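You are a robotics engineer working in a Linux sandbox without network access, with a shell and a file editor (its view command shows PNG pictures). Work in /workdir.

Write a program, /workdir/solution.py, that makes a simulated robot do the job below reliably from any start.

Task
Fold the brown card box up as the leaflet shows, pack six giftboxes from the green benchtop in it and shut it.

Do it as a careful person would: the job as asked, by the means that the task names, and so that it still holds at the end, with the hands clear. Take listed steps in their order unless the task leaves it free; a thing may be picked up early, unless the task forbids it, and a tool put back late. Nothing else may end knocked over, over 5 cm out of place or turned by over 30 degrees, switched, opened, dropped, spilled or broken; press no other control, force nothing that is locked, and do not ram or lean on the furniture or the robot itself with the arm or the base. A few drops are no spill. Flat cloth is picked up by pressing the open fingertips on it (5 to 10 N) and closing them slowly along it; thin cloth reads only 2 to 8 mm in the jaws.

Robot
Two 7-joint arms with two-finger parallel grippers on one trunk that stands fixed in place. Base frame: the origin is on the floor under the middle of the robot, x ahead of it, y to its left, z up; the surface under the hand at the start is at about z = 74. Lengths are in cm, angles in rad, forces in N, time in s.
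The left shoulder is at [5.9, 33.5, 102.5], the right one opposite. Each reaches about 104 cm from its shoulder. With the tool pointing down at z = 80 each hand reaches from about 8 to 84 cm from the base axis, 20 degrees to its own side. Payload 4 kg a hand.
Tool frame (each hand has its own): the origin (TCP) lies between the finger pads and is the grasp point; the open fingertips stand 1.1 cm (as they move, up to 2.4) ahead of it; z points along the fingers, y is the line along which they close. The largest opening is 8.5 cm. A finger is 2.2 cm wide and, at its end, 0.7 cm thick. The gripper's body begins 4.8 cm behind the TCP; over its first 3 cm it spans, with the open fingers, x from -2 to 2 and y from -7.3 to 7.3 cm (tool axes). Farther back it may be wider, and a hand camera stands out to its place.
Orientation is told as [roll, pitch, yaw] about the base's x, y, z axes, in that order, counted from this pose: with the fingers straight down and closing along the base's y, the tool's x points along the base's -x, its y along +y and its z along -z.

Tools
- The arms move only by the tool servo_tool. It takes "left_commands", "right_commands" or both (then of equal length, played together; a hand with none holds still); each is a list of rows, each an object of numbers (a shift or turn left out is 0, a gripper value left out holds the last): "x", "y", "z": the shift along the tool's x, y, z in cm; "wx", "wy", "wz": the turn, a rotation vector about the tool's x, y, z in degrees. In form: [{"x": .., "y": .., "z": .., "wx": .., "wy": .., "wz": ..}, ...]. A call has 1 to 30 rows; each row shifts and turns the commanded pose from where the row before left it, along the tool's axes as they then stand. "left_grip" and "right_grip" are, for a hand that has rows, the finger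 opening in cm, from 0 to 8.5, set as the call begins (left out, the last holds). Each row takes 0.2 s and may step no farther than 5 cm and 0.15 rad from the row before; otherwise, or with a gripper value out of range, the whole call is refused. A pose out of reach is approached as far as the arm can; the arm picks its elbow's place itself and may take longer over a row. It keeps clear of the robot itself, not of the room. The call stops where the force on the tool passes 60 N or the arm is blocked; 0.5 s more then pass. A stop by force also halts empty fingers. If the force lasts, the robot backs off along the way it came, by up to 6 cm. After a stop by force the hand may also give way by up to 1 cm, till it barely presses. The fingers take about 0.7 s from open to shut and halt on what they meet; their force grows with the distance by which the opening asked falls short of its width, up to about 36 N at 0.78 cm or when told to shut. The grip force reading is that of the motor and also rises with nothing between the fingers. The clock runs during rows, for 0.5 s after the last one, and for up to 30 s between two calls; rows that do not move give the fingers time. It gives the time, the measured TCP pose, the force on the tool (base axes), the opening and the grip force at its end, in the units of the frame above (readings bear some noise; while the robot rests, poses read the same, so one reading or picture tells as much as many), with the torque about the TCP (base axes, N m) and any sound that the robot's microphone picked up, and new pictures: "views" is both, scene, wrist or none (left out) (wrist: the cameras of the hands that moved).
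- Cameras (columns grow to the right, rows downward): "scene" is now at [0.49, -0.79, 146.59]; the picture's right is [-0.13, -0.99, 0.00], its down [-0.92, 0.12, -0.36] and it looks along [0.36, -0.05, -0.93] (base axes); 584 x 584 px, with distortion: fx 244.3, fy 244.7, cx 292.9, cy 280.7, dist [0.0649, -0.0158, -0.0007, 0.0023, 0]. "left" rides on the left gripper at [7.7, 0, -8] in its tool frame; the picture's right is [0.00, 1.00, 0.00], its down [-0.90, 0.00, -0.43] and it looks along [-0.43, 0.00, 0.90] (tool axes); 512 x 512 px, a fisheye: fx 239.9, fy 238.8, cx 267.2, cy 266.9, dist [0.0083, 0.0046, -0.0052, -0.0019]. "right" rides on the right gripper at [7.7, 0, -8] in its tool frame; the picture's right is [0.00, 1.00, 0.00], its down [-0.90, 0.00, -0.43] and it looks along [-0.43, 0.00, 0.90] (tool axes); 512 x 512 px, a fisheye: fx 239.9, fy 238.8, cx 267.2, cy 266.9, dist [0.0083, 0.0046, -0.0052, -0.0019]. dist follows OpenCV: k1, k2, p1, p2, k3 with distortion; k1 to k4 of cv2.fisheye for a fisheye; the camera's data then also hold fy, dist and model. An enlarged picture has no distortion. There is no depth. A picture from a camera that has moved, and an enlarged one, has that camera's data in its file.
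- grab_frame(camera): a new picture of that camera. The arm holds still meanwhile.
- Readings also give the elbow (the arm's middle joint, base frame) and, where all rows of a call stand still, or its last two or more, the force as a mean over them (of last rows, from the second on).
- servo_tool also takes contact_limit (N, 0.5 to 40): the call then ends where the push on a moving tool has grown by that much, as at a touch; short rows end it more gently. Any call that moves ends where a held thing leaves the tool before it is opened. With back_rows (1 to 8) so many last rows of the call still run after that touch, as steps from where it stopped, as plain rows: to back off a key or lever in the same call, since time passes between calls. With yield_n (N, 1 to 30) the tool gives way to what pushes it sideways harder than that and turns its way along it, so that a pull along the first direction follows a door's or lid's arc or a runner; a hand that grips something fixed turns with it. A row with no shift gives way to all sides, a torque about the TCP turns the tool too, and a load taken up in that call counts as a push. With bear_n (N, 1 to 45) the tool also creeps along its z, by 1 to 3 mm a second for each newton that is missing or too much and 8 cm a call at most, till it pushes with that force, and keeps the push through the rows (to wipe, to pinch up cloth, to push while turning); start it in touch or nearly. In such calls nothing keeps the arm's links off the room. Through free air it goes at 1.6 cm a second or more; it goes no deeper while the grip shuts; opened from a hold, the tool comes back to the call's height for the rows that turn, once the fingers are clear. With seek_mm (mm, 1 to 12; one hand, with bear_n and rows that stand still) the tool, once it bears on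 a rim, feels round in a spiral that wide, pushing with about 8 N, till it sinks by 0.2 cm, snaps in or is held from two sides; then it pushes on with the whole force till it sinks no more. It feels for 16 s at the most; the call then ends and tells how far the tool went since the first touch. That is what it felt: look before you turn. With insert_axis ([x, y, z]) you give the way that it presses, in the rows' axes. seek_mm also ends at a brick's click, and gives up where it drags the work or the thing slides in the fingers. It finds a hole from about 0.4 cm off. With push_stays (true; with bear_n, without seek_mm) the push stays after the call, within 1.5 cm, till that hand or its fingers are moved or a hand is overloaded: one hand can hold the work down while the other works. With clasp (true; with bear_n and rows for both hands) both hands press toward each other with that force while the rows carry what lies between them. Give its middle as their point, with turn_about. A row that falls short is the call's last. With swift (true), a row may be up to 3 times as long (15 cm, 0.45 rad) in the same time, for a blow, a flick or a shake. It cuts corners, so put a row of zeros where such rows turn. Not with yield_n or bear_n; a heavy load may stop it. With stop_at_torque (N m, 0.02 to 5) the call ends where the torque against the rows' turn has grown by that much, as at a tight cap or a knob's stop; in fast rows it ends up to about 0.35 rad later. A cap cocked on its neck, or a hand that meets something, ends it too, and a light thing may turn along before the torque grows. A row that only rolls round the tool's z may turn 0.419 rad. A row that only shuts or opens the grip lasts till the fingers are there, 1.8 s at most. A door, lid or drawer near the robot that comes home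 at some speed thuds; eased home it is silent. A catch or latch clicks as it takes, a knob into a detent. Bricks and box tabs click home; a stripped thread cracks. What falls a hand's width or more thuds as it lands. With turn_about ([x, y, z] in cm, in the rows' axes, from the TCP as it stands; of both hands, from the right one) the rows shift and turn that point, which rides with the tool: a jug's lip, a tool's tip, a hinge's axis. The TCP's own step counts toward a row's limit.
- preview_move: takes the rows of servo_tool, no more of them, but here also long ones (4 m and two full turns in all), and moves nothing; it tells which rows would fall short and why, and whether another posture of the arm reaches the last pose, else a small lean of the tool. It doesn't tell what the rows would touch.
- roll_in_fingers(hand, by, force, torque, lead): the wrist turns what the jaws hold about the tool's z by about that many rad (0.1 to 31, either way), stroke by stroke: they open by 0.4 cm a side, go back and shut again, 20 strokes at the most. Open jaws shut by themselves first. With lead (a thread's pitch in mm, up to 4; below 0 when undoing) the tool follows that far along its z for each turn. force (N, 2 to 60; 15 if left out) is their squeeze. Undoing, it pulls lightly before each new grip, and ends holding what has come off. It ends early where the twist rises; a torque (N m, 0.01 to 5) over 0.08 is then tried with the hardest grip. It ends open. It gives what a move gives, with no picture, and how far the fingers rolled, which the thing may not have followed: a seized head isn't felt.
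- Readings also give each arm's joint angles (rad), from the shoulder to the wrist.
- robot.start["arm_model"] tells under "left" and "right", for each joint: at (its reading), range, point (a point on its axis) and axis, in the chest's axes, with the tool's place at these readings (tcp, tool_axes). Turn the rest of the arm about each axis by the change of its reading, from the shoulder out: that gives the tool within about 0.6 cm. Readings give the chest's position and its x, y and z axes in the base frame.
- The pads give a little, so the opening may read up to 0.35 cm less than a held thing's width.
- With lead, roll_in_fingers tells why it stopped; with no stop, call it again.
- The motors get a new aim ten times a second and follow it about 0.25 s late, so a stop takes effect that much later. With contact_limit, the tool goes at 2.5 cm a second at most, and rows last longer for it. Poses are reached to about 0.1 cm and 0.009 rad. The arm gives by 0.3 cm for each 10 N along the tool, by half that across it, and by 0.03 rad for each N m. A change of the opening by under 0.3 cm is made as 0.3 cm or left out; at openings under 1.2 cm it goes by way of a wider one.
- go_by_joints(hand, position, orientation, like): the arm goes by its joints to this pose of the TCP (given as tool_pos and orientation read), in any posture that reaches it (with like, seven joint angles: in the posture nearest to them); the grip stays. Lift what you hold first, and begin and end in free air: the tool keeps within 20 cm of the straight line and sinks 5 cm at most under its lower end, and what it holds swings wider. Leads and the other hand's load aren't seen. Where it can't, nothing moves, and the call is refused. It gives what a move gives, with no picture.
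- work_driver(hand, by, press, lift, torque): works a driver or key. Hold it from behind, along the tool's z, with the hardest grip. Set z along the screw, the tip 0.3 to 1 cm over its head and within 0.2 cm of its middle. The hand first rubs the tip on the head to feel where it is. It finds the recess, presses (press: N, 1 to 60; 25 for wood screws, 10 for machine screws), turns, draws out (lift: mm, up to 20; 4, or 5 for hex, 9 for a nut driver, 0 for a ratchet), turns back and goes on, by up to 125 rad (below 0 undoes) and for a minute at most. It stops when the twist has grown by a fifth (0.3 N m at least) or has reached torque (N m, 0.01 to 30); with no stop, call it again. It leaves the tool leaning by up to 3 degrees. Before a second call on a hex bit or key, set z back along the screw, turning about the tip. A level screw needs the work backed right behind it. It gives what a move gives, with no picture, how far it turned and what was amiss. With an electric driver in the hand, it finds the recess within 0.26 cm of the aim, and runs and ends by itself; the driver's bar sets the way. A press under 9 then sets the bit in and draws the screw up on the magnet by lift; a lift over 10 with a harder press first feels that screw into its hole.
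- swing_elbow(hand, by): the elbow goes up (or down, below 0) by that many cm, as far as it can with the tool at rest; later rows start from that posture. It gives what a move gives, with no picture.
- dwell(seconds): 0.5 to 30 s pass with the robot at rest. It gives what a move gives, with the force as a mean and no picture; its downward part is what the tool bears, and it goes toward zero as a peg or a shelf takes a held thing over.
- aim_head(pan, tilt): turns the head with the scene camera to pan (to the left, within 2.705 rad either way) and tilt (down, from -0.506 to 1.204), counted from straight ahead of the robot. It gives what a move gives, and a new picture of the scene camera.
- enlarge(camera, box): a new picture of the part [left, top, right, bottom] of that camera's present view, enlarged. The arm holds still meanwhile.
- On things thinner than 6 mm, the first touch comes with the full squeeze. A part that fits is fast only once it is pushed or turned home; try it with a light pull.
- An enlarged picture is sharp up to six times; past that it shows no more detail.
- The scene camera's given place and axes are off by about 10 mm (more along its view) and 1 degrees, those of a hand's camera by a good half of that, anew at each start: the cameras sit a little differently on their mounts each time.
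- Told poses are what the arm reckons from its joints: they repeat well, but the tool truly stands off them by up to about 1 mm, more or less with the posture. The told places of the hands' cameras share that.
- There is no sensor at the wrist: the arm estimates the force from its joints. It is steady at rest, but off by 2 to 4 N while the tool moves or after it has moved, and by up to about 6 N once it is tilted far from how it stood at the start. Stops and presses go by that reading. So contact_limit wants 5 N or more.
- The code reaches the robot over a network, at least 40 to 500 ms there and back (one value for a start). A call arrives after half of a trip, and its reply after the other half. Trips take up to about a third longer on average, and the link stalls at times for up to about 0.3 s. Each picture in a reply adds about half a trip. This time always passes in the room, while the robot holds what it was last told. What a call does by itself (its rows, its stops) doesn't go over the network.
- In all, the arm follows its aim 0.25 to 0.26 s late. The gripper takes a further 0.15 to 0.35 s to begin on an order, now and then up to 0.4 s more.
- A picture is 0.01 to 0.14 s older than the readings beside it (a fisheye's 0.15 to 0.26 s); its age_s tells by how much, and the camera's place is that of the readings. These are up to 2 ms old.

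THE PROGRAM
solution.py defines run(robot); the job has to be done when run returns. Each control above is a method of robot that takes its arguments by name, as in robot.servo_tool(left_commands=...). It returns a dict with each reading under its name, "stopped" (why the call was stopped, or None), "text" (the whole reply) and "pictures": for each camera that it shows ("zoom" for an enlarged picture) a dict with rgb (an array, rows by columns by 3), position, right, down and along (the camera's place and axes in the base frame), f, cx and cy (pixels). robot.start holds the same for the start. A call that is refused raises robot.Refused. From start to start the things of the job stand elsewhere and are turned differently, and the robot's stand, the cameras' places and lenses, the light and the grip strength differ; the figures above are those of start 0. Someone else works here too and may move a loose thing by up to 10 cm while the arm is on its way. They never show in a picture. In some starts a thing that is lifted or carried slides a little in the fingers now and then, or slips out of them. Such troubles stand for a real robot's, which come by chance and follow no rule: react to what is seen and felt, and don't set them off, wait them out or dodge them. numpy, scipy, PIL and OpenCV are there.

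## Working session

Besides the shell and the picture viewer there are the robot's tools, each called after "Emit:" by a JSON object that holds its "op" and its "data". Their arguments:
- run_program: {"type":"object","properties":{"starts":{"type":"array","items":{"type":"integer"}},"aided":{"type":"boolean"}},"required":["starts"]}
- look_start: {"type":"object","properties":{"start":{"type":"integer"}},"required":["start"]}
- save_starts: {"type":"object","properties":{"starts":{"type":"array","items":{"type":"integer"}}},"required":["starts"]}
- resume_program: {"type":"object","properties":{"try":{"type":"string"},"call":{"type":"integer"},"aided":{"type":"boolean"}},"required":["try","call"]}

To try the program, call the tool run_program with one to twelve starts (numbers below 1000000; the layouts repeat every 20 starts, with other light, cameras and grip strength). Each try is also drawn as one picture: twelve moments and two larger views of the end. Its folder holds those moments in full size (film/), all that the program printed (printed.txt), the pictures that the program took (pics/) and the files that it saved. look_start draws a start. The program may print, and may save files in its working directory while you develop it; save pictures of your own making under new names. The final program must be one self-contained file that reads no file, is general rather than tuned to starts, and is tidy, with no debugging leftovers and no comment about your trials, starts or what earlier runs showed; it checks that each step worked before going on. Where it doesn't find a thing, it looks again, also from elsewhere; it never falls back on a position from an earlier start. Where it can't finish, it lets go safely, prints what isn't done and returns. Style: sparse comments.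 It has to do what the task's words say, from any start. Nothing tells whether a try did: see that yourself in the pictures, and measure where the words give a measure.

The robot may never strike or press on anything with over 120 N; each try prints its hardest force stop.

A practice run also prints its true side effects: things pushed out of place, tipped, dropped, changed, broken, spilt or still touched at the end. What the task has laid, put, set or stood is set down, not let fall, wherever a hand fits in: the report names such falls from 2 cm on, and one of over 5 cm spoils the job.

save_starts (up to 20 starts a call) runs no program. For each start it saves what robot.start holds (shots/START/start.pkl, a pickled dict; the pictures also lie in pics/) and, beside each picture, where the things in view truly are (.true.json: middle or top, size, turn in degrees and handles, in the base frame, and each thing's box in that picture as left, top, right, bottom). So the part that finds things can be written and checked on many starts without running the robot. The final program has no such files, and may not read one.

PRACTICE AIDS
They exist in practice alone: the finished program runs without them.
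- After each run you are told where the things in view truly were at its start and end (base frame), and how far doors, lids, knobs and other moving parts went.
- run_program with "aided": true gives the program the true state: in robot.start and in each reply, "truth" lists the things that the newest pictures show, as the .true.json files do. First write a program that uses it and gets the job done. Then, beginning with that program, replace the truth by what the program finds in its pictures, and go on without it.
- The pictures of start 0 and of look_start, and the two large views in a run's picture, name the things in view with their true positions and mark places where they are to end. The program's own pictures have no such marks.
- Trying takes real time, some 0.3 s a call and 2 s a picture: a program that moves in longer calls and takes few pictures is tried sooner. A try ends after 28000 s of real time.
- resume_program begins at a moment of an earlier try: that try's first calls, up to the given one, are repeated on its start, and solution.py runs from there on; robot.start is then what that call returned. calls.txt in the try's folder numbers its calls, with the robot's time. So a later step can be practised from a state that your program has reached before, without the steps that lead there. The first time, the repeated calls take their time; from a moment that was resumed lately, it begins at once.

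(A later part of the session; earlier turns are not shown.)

View /workdir/pics/all0.png

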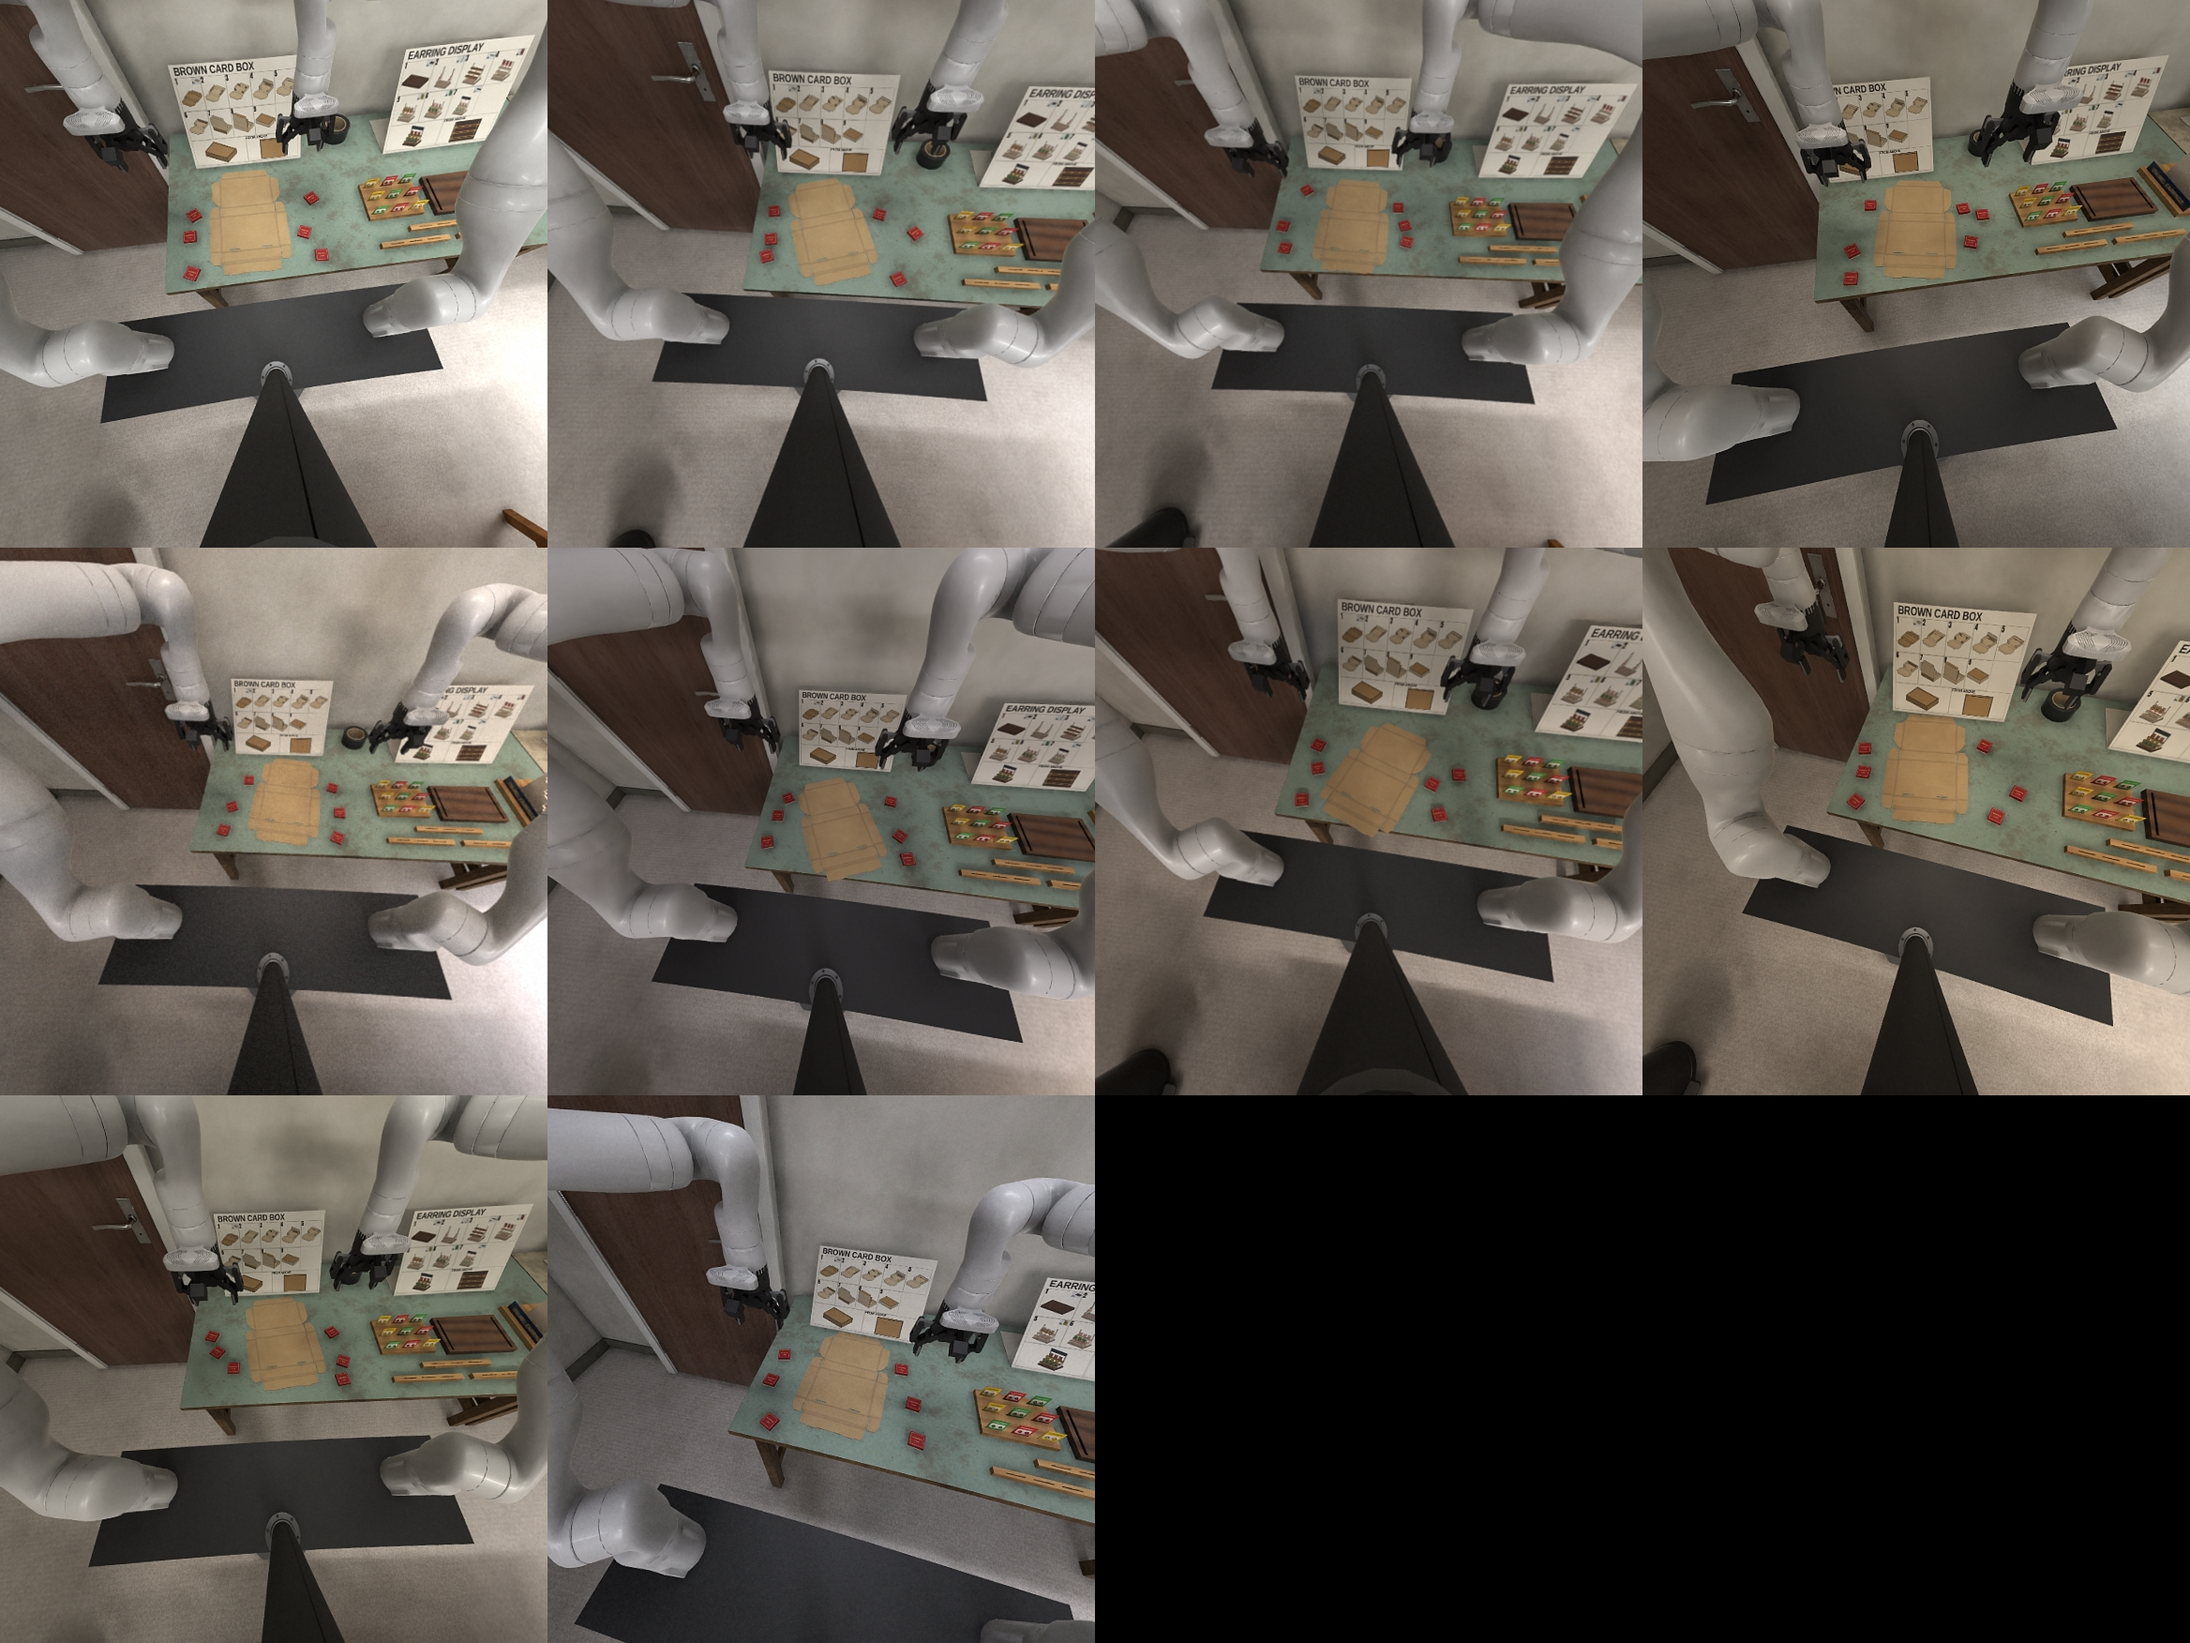

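View /workdir/pics/all1.png

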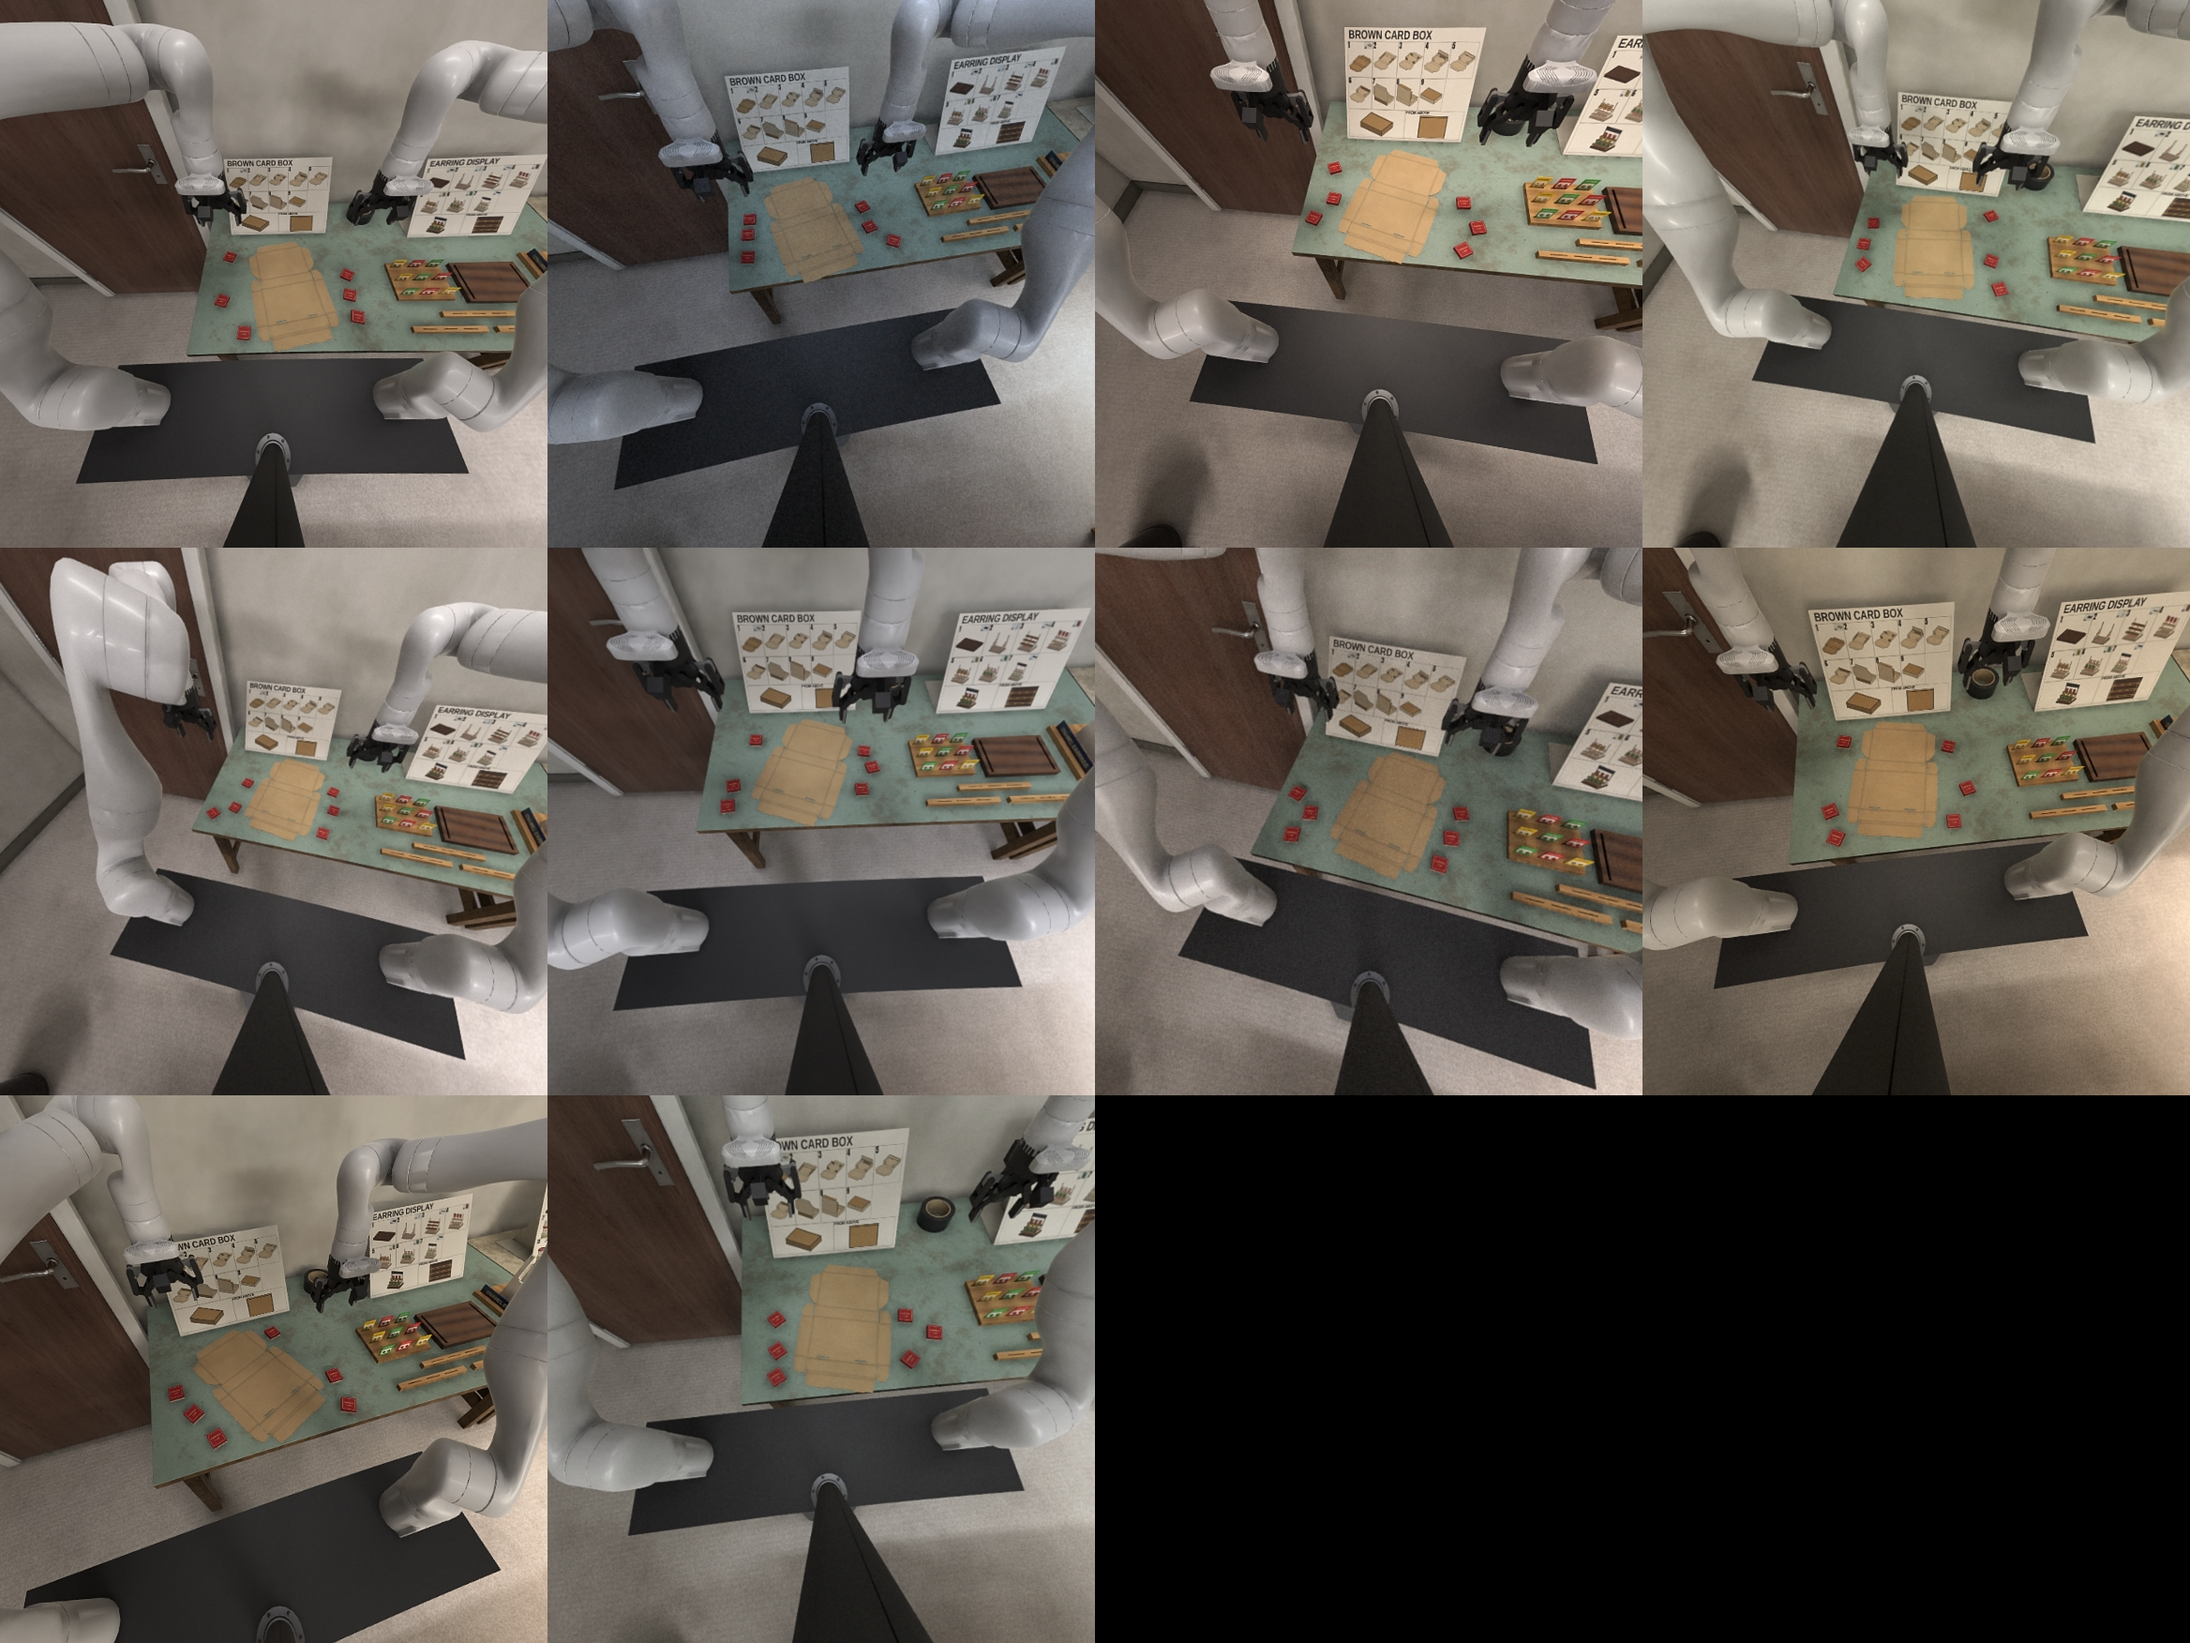

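```bash
cd /workdir; cat > solution.py <<'E'
from PIL import Image
def run(robot):
    def z(n,cam,box):
        r=robot.enlarge(camera=cam,box=box)
        p=r['pictures']['zoom']; print(n,p['rgb'].shape,{k:v for k,v in p.items() if k!='rgb'})
        Image.fromarray(p['rgb']).save(n+'.png')
    z('leaf','scene',[260,20,420,160])
    z('l1','scene',[262,42,345,82])
    z('l2','scene',[335,42,418,82])
    z('l3','scene',[262,76,345,120])
    z('l4','scene',[330,76,413,120])
    z('l5','scene',[262,110,413,155])
    z('blank','scene',[250,155,390,290])
    for t in robot.start.get('truth',[]): print(t)
E
```

```text
(no output)
```

Emit:
{"op": "run_program", "data": {"starts": [12], "aided": true}}

```text
start 12: the program ran to its end; ended at 2 s after 7 calls; force stops 0; side effects: none; picture: runs/002_start12/film.png
truly, at the start (base frame, cm): brown card box middle [50.3, 2.7, 74.1], turned -105.0 degrees; giftbox middle [45.8, 27.0, 74.8], turned -107.0 degrees; brown card box inside top [50.5, 2.7, 74.3], turned -105.0 degrees; giftbox middle [56.3, -20.8, 74.8], turned -85.0 degrees; giftbox middle [54.1, 21.9, 74.8], turned -96.0 degrees; giftbox middle [47.2, -25.0, 74.8], turned -77.0 degrees; giftbox middle [67.4, 23.9, 74.8], turned -66.0 degrees; giftbox middle [38.9, -20.4, 74.8], turned -58.0 degrees; brown card box right back ear middle [55.9, -11.3, 74.1], turned to 0.0 degrees (shut 90.0, open 0.0); brown card box left front ear middle [44.6, 16.8, 74.1], turned to 0.0 degrees (shut 90.0, open 0.0); brown card box right side middle [47.2, -9.0, 74.1], turned to 0.0 degrees (shut 90.0, open 0.0); brown card box left side middle [53.5, 14.4, 74.1], turned to 0.0 degrees (shut 90.0, open 0.0); brown card box right lid wing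 middle [64.8, -12.8, 74.1], turned to 0.0 degrees (shut 90.0, open 0.0); green earring card middle [51.9, -43.4, 77.5], turned -90.0 degrees; brown card box right front ear middle [38.2, -6.5, 74.1], turned to 0.0 degrees (shut 90.0, open 0.0); yellow earring card middle [57.7, -43.4, 77.5], turned -90.0 degrees
truly, at the end (base frame, cm): brown card box middle [50.3, 2.7, 74.1], turned -105.0 degrees; giftbox middle [45.8, 27.0, 74.8], turned -107.0 degrees; brown card box inside top [50.5, 2.7, 74.3], turned -105.0 degrees; giftbox middle [56.3, -20.8, 74.8], turned -85.0 degrees; giftbox middle [54.1, 21.9, 74.8], turned -96.0 degrees; giftbox middle [47.2, -25.0, 74.8], turned -77.0 degrees; giftbox middle [67.4, 23.9, 74.8], turned -66.0 degrees; giftbox middle [38.9, -20.4, 74.8], turned -58.0 degrees; brown card box right back ear middle [55.9, -11.3, 74.1], turned to 0.0 degrees (shut 90.0, open 0.0); brown card box left front ear middle [44.6, 16.8, 74.1], turned to 0.0 degrees (shut 90.0, open 0.0); brown card box right side middle [47.2, -9.0, 74.1], turned to 0.0 degrees (shut 90.0, open 0.0); brown card box left side middle [53.5, 14.4, 74.1], turned to 0.0 degrees (shut 90.0, open 0.0); brown card box right lid wing middle [64.8, -12.8, 74.1], turned to 0.0 degrees (shut 90.0, open 0.0); green earring card middle [51.9, -43.4, 77.5], turned -90.0 degrees; brown card box right front ear middle [38.2, -6.5, 74.1], turned to 0.0 degrees (shut 90.0, open 0.0); yellow earring card middle [57.7, -43.4, 77.5], turned -90.0 degrees
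truly, parts that move: brown card box right back ear turns from 90 (shut) to 0 (open) degrees: 0 at the start, 0 to 0 on the way, 0 at the end; brown card box left front ear turns from 90 (shut) to 0 (open) degrees: 0 at the start, 0 to 0 on the way, 0 at the end; brown card box right side turns from 90 (shut) to 0 (open) degrees: 0 at the start, 0 to 0 on the way, 0 at the end; brown card box left side turns from 90 (shut) to 0 (open) degrees: 0 at the start, 0 to 0 on the way, 0 at the end; brown card box right lid wing turns from 90 (shut) to 0 (open) degrees: 0 at the start, 0 to 0 on the way, 0 at the end; brown card box right front ear turns from 90 (shut) to 0 (open) degrees: 0 at the start, 0 to 0 on the way, 0 at the end
 'centre': [50.3, 2.7, 74.1], 'size': [20.3, 14.3, 0.3], 'yaw': -105.0, 'tilt': 0, 'foot_top_z': [74.0, 74.3]}
{'name': 'giftbox', 'centre': [45.8, 27.0, 74.8], 'size': [4.2, 4.2, 1.6], 'yaw': -107.0, 'tilt': 0, 'foot_top_z': [74.0, 75.6]}
{'name': 'brown card box inside', 'top': [50.5, 2.7, 74.3], 'size': [17.6, 10.6], 'yaw': -105.0}
{'name': 'giftbox', 'centre': [56.3, -20.8, 74.8], 'size': [4.2, 4.2, 1.6], 'yaw': -85.0, 'tilt': 0, 'foot_top_z': [74.0, 75.6]}
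{'name': 'giftbox', 'centre': [54.1, 21.9, 74.8], 'size': [4.2, 4.2, 1.6], 'yaw': -96.0, 'tilt': 0, 'foot_top_z': [74.0, 75.6]}
{'name': 'giftbox', 'centre': [47.2, -25.0, 74.8], 'size': [4.2, 4.2, 1.6], 'yaw': -77.0, 'tilt': 0, 'foot_top_z': [74.0, 75.6]}
{'name': 'giftbox', 'centre': [67.4, 23.9, 74.8], 'size': [4.2, 4.2, 1.6], 'yaw': -66.0, 'tilt': 0, 'foot_top_z': [74.0, 75.6]}
{'name': 'giftbox', 'centre': [38.9, -20.4, 74.8], 'size': [4.2, 4.2, 1.6], 'yaw': -58.0, 'tilt': 0, 'foot_top_z': [74.0, 75.6]}
{'name': 'brown card box right back ear', 'centre': [55.9, -11.3, 74.1], 'handles': [[57.6, -11.4, 74.1]], 'moves': 'turns', 'axis': [-0.26, -0.96, 0.0], 'pivot': [53.7, -10.8, 74.1], 'now': 0.0, 'shut_open': [90.0, 0.0]}
{'name': 'brown card box left front ear', 'centre': [44.6, 16.8, 74.1], 'handles': [[42.7, 16.5, 74.1]], 'moves': 'turns', 'axis': [0.26, 0.96, 0.0], 'pivot': [47.0, 16.2, 74.1], 'now': 0.0, 'shut_open': [90.0, 0.0]}
{'name': 'brown card box right side', 'centre': [47.2, -9.0, 74.1], 'moves': 'turns', 'axis': [-0.96, 0.26, 0.0], 'pivot': [47.7, -7.1, 74.1], 'now': 0.0, 'shut_open': [90.0, 0.0]}
{'name': 'brown card box left side', 'centre': [53.5, 14.4, 74.1], 'moves': 'turns', 'axis': [0.96, -0.26, 0.0], 'pivot': [53.0, 12.5, 74.1], 'now': 0.0, 'shut_open': [90.0, 0.0]}
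{'name': 'brown card box right lid wing', 'centre': [64.8, -12.8, 74.1], 'handles': [[65.3, -13.8, 74.1]], 'moves': 'turns', 'axis': [-0.96, 0.26, 0.0], 'pivot': [64.9, -11.3, 74.1], 'now': 0.0, 'shut_open': [90.0, 0.0]}
{'name': 'green earring card', 'centre': [51.9, -43.4, 77.5], 'size': [4.2, 0.6, 5.8], 'yaw': -90.0, 'tilt': 3, 'foot_top_z': [74.6, 80.4]}
{'name': 'brown card box right front ear', 'centre': [38.2, -6.5, 74.1], 'handles': [[36.6, -5.6, 74.1]], 'moves': 'turns', 'axis': [0.26, 0.96, 0.0], 'pivot': [40.6, -7.2, 74.1], 'now': 0.0, 'shut_open': [90.0, 0.0]}
{'name': 'yellow earring card', 'centre': [57.7, -43.4, 77.5], 'size': [4.2, 0.6, 5.8], 'yaw': -90.0, 'tilt': 3, 'foot_top_z': [74.6, 80.4]}
```

```bash
cd /workdir; ls -R runs/002_start12; head -c 1500 runs/002_start12/printed.txt; cat runs/002_start12/calls.txt
```

```text
runs/002_start12:
blank.png
calls.txt
film
film.png
l1.png
l2.png
l3.png
l4.png
l5.png
leaf.png
pics
printed.txt
solution.py

runs/002_start12/film:
00_0s.png
01_0s.png
02_0s.png
03_0s.png
04_0s.png
05_0s.png
06_2s.png
07_2s.png
08_2s.png
09_2s.png
10_2s.png
11_2s.png

runs/002_start12/pics:
000_left.json
000_left.png
000_right.json
000_right.png
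000_scene.json
000_scene.png
001_zoom.json
001_zoom.png
002_zoom.json
002_zoom.png
003_zoom.json
003_zoom.png
004_zoom.json
004_zoom.png
005_zoom.json
005_zoom.png
006_zoom.json
006_zoom.png
007_zoom.json
007_zoom.png
leaf (584, 584, 3) {'position': array([  1.15,   0.95, 147.1 ]), 'right': array([ 0.1382, -0.9904,  0.    ]), 'down': array([-0.8922, -0.1245, -0.4341]), 'along': array([ 0.4299,  0.06  , -0.9009]), 'f': 1021.8, 'cx': 121.8, 'cy': 976.5, 'age_s': 0.018}
l1 (584, 584, 3) {'position': array([  1.15,   0.95, 147.1 ]), 'right': array([ 0.1381, -0.9904,  0.    ]), 'down': array([-0.8922, -0.1244, -0.4341]), 'along': array([ 0.4299,  0.06  , -0.9009]), 'f': 1984.2, 'cx': 219.8, 'cy': 1820.0, 'age_s': 0.04}
l2 (584, 584, 3) {'position': array([  1.15,   0.95, 147.1 ]), 'right': array([ 0.1382, -0.9904,  0.    ]), 'down': array([-0.8922, -0.1245, -0.4341]), 'along': array([ 0.4299,  0.06  , -0.9009]), 'f': 2000.0, 'cx': -292.7, 'cy': 1825.5, 'age_s': 0.028}
l3 (584, 584, 3) {'position': array([  1.15,   0.95, 147.1 ]), 'right': array([ 0.1382, -0.9904,  0.    ]), 'down': array([-0.8922, -0.1245, -0.4341]), 'along': array([ 0.4299,  0.06  , -0.9009]), 'f': 1968.6, 'cx': 219.2, 'cy': 1568.7, 'age_s': 0.017}
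l4 (584, 584, 3) {'position': array([  1.15,   0.95, 147.1 ]), 'right': array([ 0.1382, -0.9904,  0.    ]), 'down': array([-0.8922, -0.1245, -0.4341]), 'along': array([ 0.4299,  0.06  , -0.9009]), 'f': 1984.2, 'cx': -258.6, 'cy': 1573.3, 'age_s': 0.049}
l5 (584, 584, 3) {'position': array([  1.15,   0.95, 147.1 ]), 'right': array([ 0.1382, -0.9904,  0.    ]), 'down': array([-0.8922, -0.1245, -0.4341]), 'along': array([ 0.4299,  0.06  , -0.9009]), 'f': 1082.5, 'cx': 121.1, 'cy': 863.1 0.1 s enlarge
2 0.4 s enlarge
3 0.7 s enlarge
4 0.9 s enlarge
5 1.2 s enlarge
6 1.5 s enlarge
7 1.8 s enlarge
```

View /workdir/runs/002_start12/leaf.png

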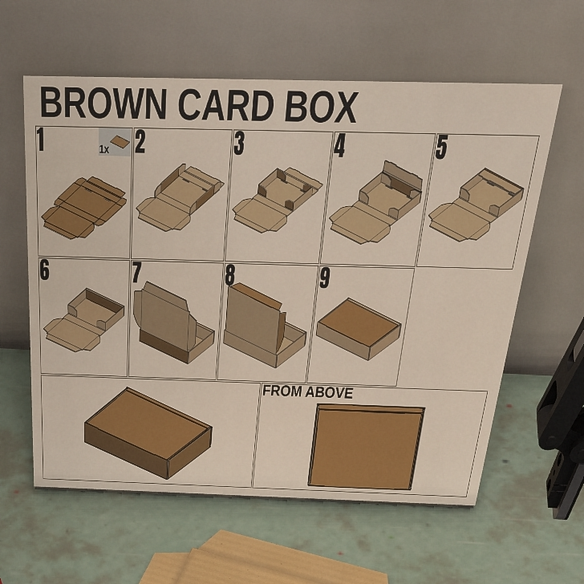

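```bash
cd /workdir/runs/002_start12; python3 -c "
from PIL import Image
W=Image.new('RGB',(584*2,700))
for i,n in enumerate(['l1','l2','l3','l4']):
    W.paste(Image.open(n+'.png').crop((0,117,584,467)),(584*(i%2),350*(i//2)))
W=W.resize((1752,1050),Image.LANCZOS);W.save('/workdir/pics/leaf.png')"
```

```text
(no output)
```

View /workdir/pics/leaf.png

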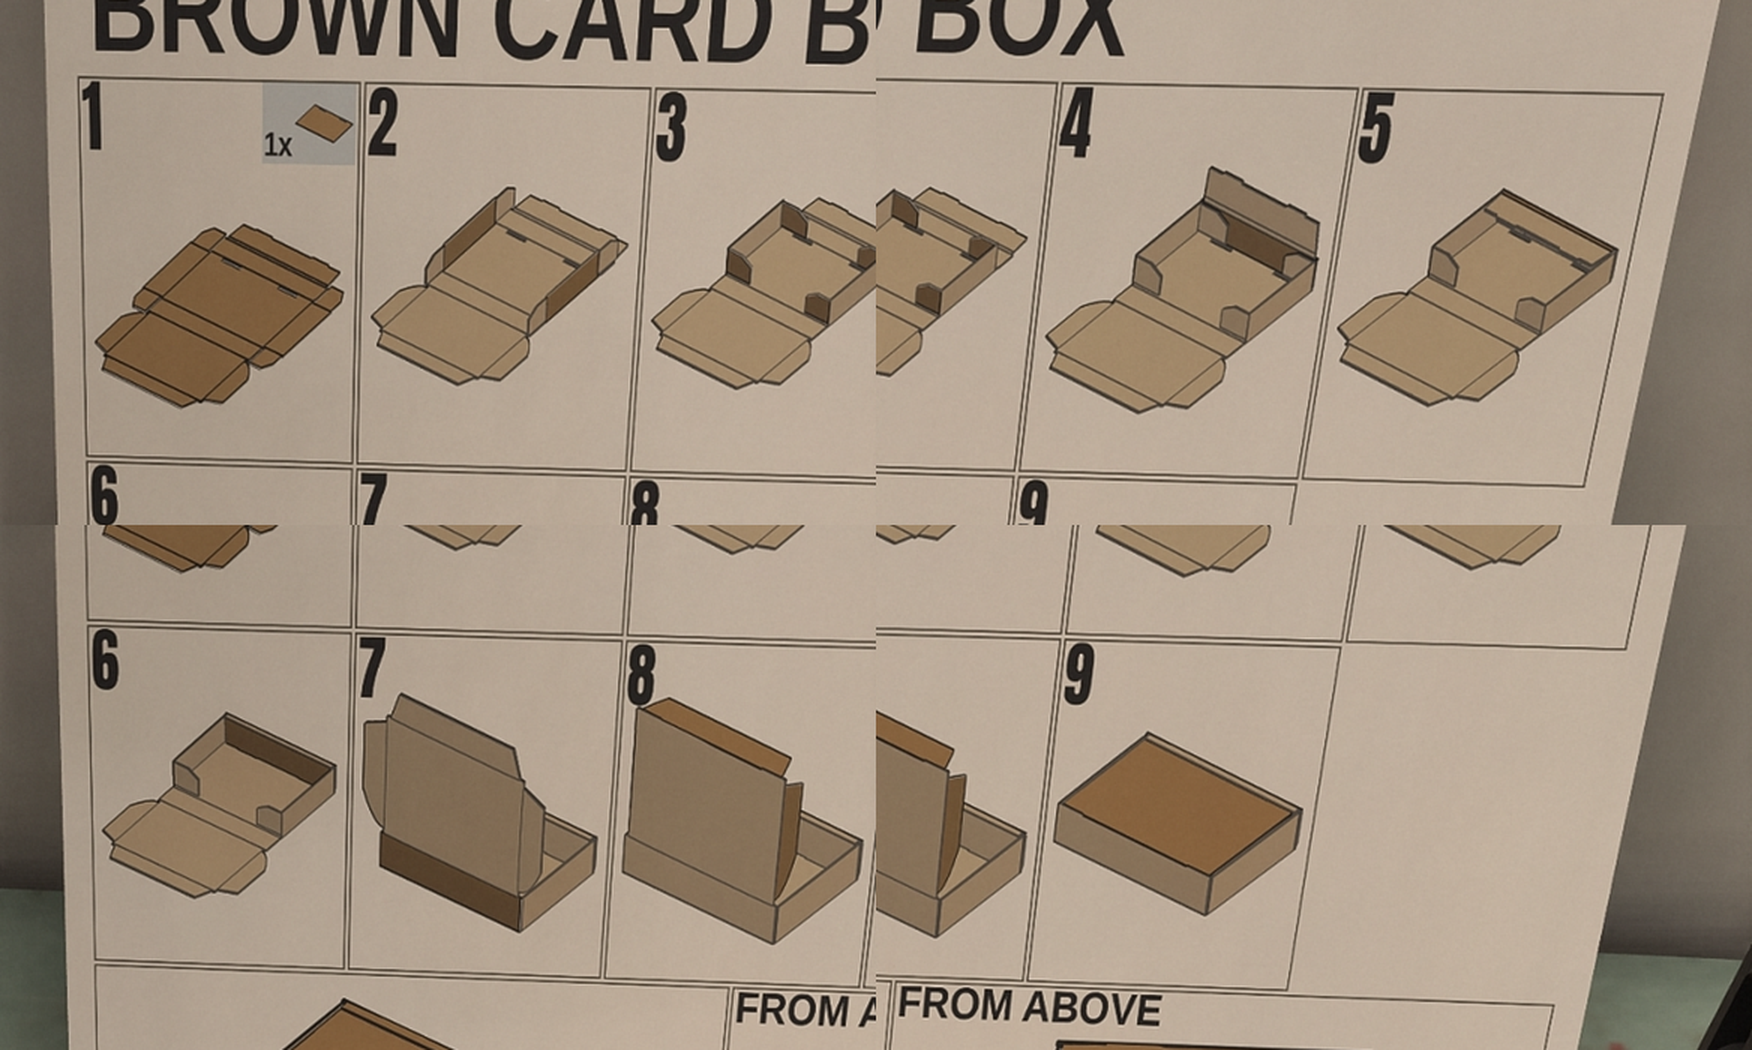

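View /workdir/runs/002_start12/blank.png

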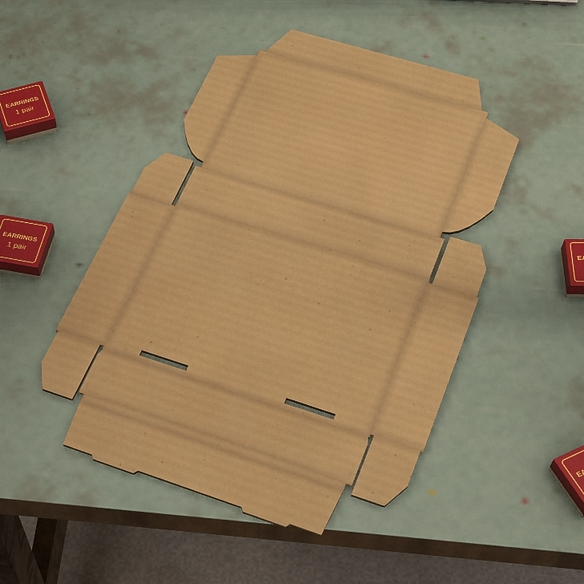

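```bash
cd /workdir; cat > t_geo.py <<'E'
import json,numpy as np,collections
P=collections.defaultdict(list)
for s in range(20):
    seen={}
    for c in ['scene','left','right']:
        for t in json.load(open(f'shots/{s}/pics/000_{c}.true.json'))['things']:
            seen[t['name']]=t
    b=seen['brown card box']; a=np.radians(b['yaw']+90); c=np.array(b['centre'])
    R=np.array([[np.cos(a),-np.sin(a),0],[np.sin(a),np.cos(a),0],[0,0,1]])
    for n,t in seen.items():
        if 'pivot' in t:
            f=lambda p:R.T@(np.array(p)-c)
            P[n].append(np.r_[f(t['centre'])[:2],f(t['pivot'])[:2],(R.T@t['axis'])[:2],f(t['handles'][0])[:2] if 'handles' in t else [0,0],t['shut_open']])
        elif not n.startswith(('gift','brown')): P['other '+n].append([0])
for n in sorted(P): print(n,len(P[n]),np.round(np.mean(P[n],0),2))
E
python3 t_geo.py
python3 - <<'E'
import pickle,numpy as np
for s in range(20):
    d=pickle.load(open(f'/workdir/shots/{s}/start.pkl','rb'))
    print(s,d['left_tool_pos'],d['left_orientation'],d['right_tool_pos'],d['right_orientation'],d['chest position'],d['head pan, tilt'],d['pictures']['scene']['f'],d['pictures']['left']['f'], np.round(d['left_joint angles'],1), np.round(d['right_joint angles'],1))
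E
```

```text
brown card box back wall 7 [ 9.11e+00  4.00e-02  7.14e+00  5.00e-02  1.00e-02 -1.00e+00  0.00e+00
  0.00e+00  9.00e+01  0.00e+00]
brown card box front wall 5 [-9.16e+00 -4.00e-02 -7.16e+00 -2.00e-02 -0.00e+00  1.00e+00  0.00e+00
  0.00e+00  9.00e+01  0.00e+00]
brown card box inner wall 2 [-1.368e+01 -5.000e-02 -1.175e+01 -4.000e-02 -1.000e-02  1.000e+00
 -1.476e+01 -9.000e-02  9.000e+01  0.000e+00]
brown card box left back ear 11 [ 9.   12.12  6.77 12.21  0.   -1.   10.63 11.33 90.    0.  ]
brown card box left front ear 9 [-9.290e+00  1.207e+01 -6.850e+00  1.217e+01 -1.000e-02  1.000e+00
 -1.109e+01  1.127e+01  9.000e+01  0.000e+00]
brown card box left lid wing 11 [17.92 11.21 17.69  9.75  1.    0.   18.74 12.07 90.    0.  ]
brown card box left side 15 [-3.000e-02  1.211e+01 -3.000e-02  1.015e+01  1.000e+00  0.000e+00
  0.000e+00  0.000e+00  9.000e+01  0.000e+00]
brown card box lid 5 [ 1.773e+01  8.000e-02  1.106e+01  1.000e-02  1.000e-02 -1.000e+00
  0.000e+00  0.000e+00  9.000e+01  0.000e+00]
brown card box lid flap 3 [ 2.588e+01  1.400e-01  2.434e+01  1.300e-01  1.000e-02 -1.000e+00
  2.663e+01  1.600e-01  9.000e+01  0.000e+00]
brown card box right back ear 17 [  9.08 -12.04   6.86 -12.14   0.    -1.    10.71 -11.65  90.     0.  ]
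brown card box right front ear 9 [ -9.24 -12.1   -6.78 -12.18  -0.     1.   -11.05 -11.69  90.     0.  ]
brown card box right lid wing 9 [ 18.01 -11.11  17.77  -9.66  -1.    -0.    18.85 -11.95  90.     0.  ]
brown card box right side 15 [ 3.000e-02 -1.212e+01  2.000e-02 -1.015e+01 -1.000e+00 -0.000e+00
  0.000e+00  0.000e+00  9.000e+01  0.000e+00]
brown card box wall top 3 [-1.146e+01 -6.000e-02 -1.108e+01 -8.000e-02 -1.000e-02  1.000e+00
  0.000e+00  0.000e+00  9.000e+01  0.000e+00]
other card holder 2 [0.]
other green earring card 9 [0.]
other red earring card 3 [0.]
other yellow earring card 11 [0.]
0 [48.0, 25.46, 102.01] [0.0, -0.002, 0.0] [52.15, -15.29, 98.46] [0.0, 0.0, 0.0] [0.01, -0.01, 102.5] [-0.129, 1.201] 244.3 239.9 [-0.2  0.4 -0.5  1.6  0.2  1.3  2.8] [ 0.   0.6 -0.6  1.4  0.3  1.3  2.5]
1 [51.31, 17.87, 98.47] [0.0, 0.0, 0.0] [49.98, -21.46, 103.51] [0.0, -0.002, 0.0] [-0.01, 0.0, 102.48] [0.038, 1.201] 233.7 239.9 [-0.1  0.6 -0.7  1.5  0.4  1.3  2.5] [-0.4  0.6 -1.1  1.4  0.5  1.4  2.4]
2 [48.24, 31.69, 100.23] [0.0, -0.001, 0.002] [53.26, -10.79, 101.08] [0.0, 0.002, 0.0] [0.01, 0.01, 102.48] [0.033, 1.173] 228.6 239.9 [-0.7  0.6 -1.2  1.6  0.6  1.3  2.6] [ 0.1  0.6 -0.6  1.2  0.3  1.4  2.5]
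3 [53.36, 10.29, 101.58] [0.0, 0.0, 0.002] [46.98, -27.46, 108.03] [0.0, -0.002, -0.002] [0.01, -0.01, 102.48] [-0.168, 1.077] 260.0 239.9 [ 0.1  0.6 -0.6  1.2  0.3  1.4  2.5] [-0.7  0.5 -1.3  1.4  0.5  1.6  2.5]
4 [50.19, 20.84, 103.63] [0.0, 0.0, 0.002] [53.12, -33.38, 101.5] [0.0, -0.002, 0.0] [-0.0, -0.0, 102.48] [0.052, 1.019] 223.2 239.9 [-0.2  0.5 -0.7  1.4  0.3  1.4  2.6] [-0.6  0.7 -1.2  1.4  0.6  1.5  2.6]
5 [47.95, 25.55, 106.39] [0.0, 0.0, -0.002] [43.89, -13.73, 107.93] [0.0, 0.0, 0.0] [0.01, 0.0, 102.5] [0.122, 0.997] 227.4 239.9 [-0.1  0.3 -0.4  1.5  0.1  1.4  2.8] [-0.   0.3 -0.7  1.4  0.2  1.5  2.5]
6 [49.55, 32.21, 98.38] [0.0, -0.002, 0.002] [52.23, -14.8, 101.31] [0.0, 0.002, 0.001] [0.01, -0.01, 102.48] [0.141, 1.192] 253.0 239.9 [-0.7  0.6 -1.1  1.6  0.6  1.3  2.6] [-0.   0.6 -0.7  1.3  0.3  1.4  2.5]
7 [49.94, 38.0, 101.59] [0.002, -0.002, 0.0] [52.06, -15.47, 103.95] [0.0, 0.0, 0.002] [0.0, 0.02, 102.48] [0.258, 1.196] 255.4 239.9 [ 0.6  0.5  1.1  1.6 -0.4  1.4 -2.6] [-0.   0.5 -0.7  1.3  0.3  1.4  2.5]
8 [43.83, 13.94, 106.77] [0.002, 0.0, 0.0] [49.58, -22.34, 104.37] [0.002, -0.002, 0.0] [0.01, -0.02, 102.47] [-0.052, 1.047] 239.8 239.9 [ 0.2  0.3 -0.4  1.5  0.1  1.4  2.6] [-0.4  0.6 -1.1  1.4  0.5  1.5  2.5]
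9 [47.2, 26.91, 106.41] [0.0, 0.0, 0.002] [52.25, -14.98, 101.26] [0.003, 0.0, 0.002] [-0.01, 0.01, 102.47] [0.25, 0.843] 284.1 239.9 [-0.5  0.4 -1.   1.5  0.3  1.4  2.7] [-0.   0.6 -0.7  1.3  0.4  1.4  2.5]
10 [44.2, 12.74, 106.41] [0.0, 0.0, 0.002] [45.97, -28.98, 103.77] [0.0, -0.002, 0.0] [-0.01, -0.02, 102.48] [-0.009, 0.948] 235.0 239.9 [ 0.1  0.3 -0.5  1.4  0.2  1.4  2.5] [-0.8  0.7 -1.5  1.6  0.7  1.5  2.4]
11 [44.1, 13.06, 104.72] [0.0, 0.0, 0.0] [53.03, -27.82, 97.36] [0.0, 0.0, 0.0] [0.0, -0.01, 102.49] [-0.175, 1.098] 263.3 239.9 [ 0.1  0.3 -0.5  1.5  0.2  1.4  2.5] [-0.5  0.7 -1.1  1.5  0.6  1.3  2.5]
12 [47.19, 26.93, 104.66] [0.0, 0.0, 0.0] [50.19, -20.74, 104.37] [0.0, -0.002, 0.001] [-0.01, -0.01, 102.5] [0.138, 1.122] 273.5 239.9 [-0.5  0.4 -1.   1.5  0.4  1.4  2.6] [-0.3  0.5 -0.9  1.4  0.4  1.4  2.5]
13 [51.22, 18.17, 97.52] [0.0, 0.0, 0.0] [44.07, -13.15, 104.94] [-0.002, 0.002, 0.0] [0.01, -0.01, 102.48] [0.134, 1.143] 238.9 239.9 [-0.1  0.6 -0.8  1.5  0.4  1.2  2.5] [ 0.   0.4 -0.7  1.5  0.2  1.4  2.4]
14 [50.58, 37.08, 105.95] [0.002, -0.002, 0.002] [51.77, -16.5, 103.29] [0.002, -0.002, 0.0] [0.01, 0.0, 102.48] [0.201, 0.984] 225.8 239.9 [ 0.6  0.5  1.2  1.4 -0.5  1.5 -2.6] [-0.1  0.5 -0.7  1.3  0.3  1.4  2.5]
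15 [48.23, 25.08, 107.35] [0.0, 0.0, 0.0] [44.55, -11.33, 106.89] [0.0, 0.0, 0.0] [-0.0, 0.0, 102.49] [-0.054, 1.107] 265.9 239.9 [-0.4  0.4 -0.8  1.4  0.3  1.5  2.7] [ 0.2  0.4 -0.5  1.4  0.2  1.4  2.5]
16 [46.5, 28.1, 104.03] [0.002, 0.001, -0.002] [45.0, -9.42, 105.11] [0.0, 0.0, 0.0] [0.0, -0.01, 102.48] [0.227, 1.059] 284.2 239.9 [-0.7  0.5 -1.2  1.6  0.5  1.4  2.5] [ 0.4  0.4 -0.3  1.4  0.1  1.4  2.5]
17 [49.92, 21.58, 100.81] [0.0, -0.002, 0.002] [48.64, -24.38, 104.43] [0.004, -0.002, -0.002] [-0.01, -0.01, 102.48] [-0.126, 1.201] 267.6 239.9 [-0.2  0.5 -0.6  1.5  0.3  1.3  2.6] [-0.5  0.6 -1.3  1.5  0.6  1.5  2.4]
18 [57.39, 5.38, 106.09] [0.0, 0.002, 0.0] [52.29, -34.64, 97.95] [0.0, -0.002, 0.0] [0.0, 0.01, 102.48] [-0.286, 0.922] 296.5 239.9 [ 0.4  0.7 -0.3  0.8  0.2  1.7  2.6] [-0.7  0.7 -1.1  1.5  0.6  1.3  2.6]
19 [53.85, 7.34, 103.39] [0.0, 0.0, 0.001] [51.3, -44.15, 99.71] [0.0, -0.002, 0.002] [0.0, -0.01, 102.47] [-0.108, 1.201] 278.5 239.9 [ 0.3  0.6 -0.5  1.1  0.3  1.5  2.5] [ 0.3  0.5  0.9  1.5 -0.4  1.3 -2.5]
```

```bash
cd /workdir; cat > t_rect.py <<'E'
import json,numpy as np,cv2
from PIL import Image
d='runs/002_start12/pics/007_zoom'
c=json.load(open(d+'.json')); im=np.array(Image.open(d+'.png').convert('RGB'))
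a=np.radians(-15); C=np.array([50.3,2.7])
S=30
u,v=np.meshgrid(np.arange(30,-19,-1/S),np.arange(17,-17,-1/S),indexing='ij')
P=np.stack([C[0]+np.cos(a)*u-np.sin(a)*v,C[1]+np.sin(a)*u+np.cos(a)*v,0*u+74.3],-1)-c['position']
z=P@c['along']; x=P@c['right']/z*c['f']+c['cx']; y=P@c['down']/z*c['f']+c['cy']
o=cv2.remap(im,x.astype('f'),y.astype('f'),cv2.INTER_CUBIC)
Image.fromarray(o).save('pics/rect.png')
E
python3 t_rect.py
```

```text
(no output)
```

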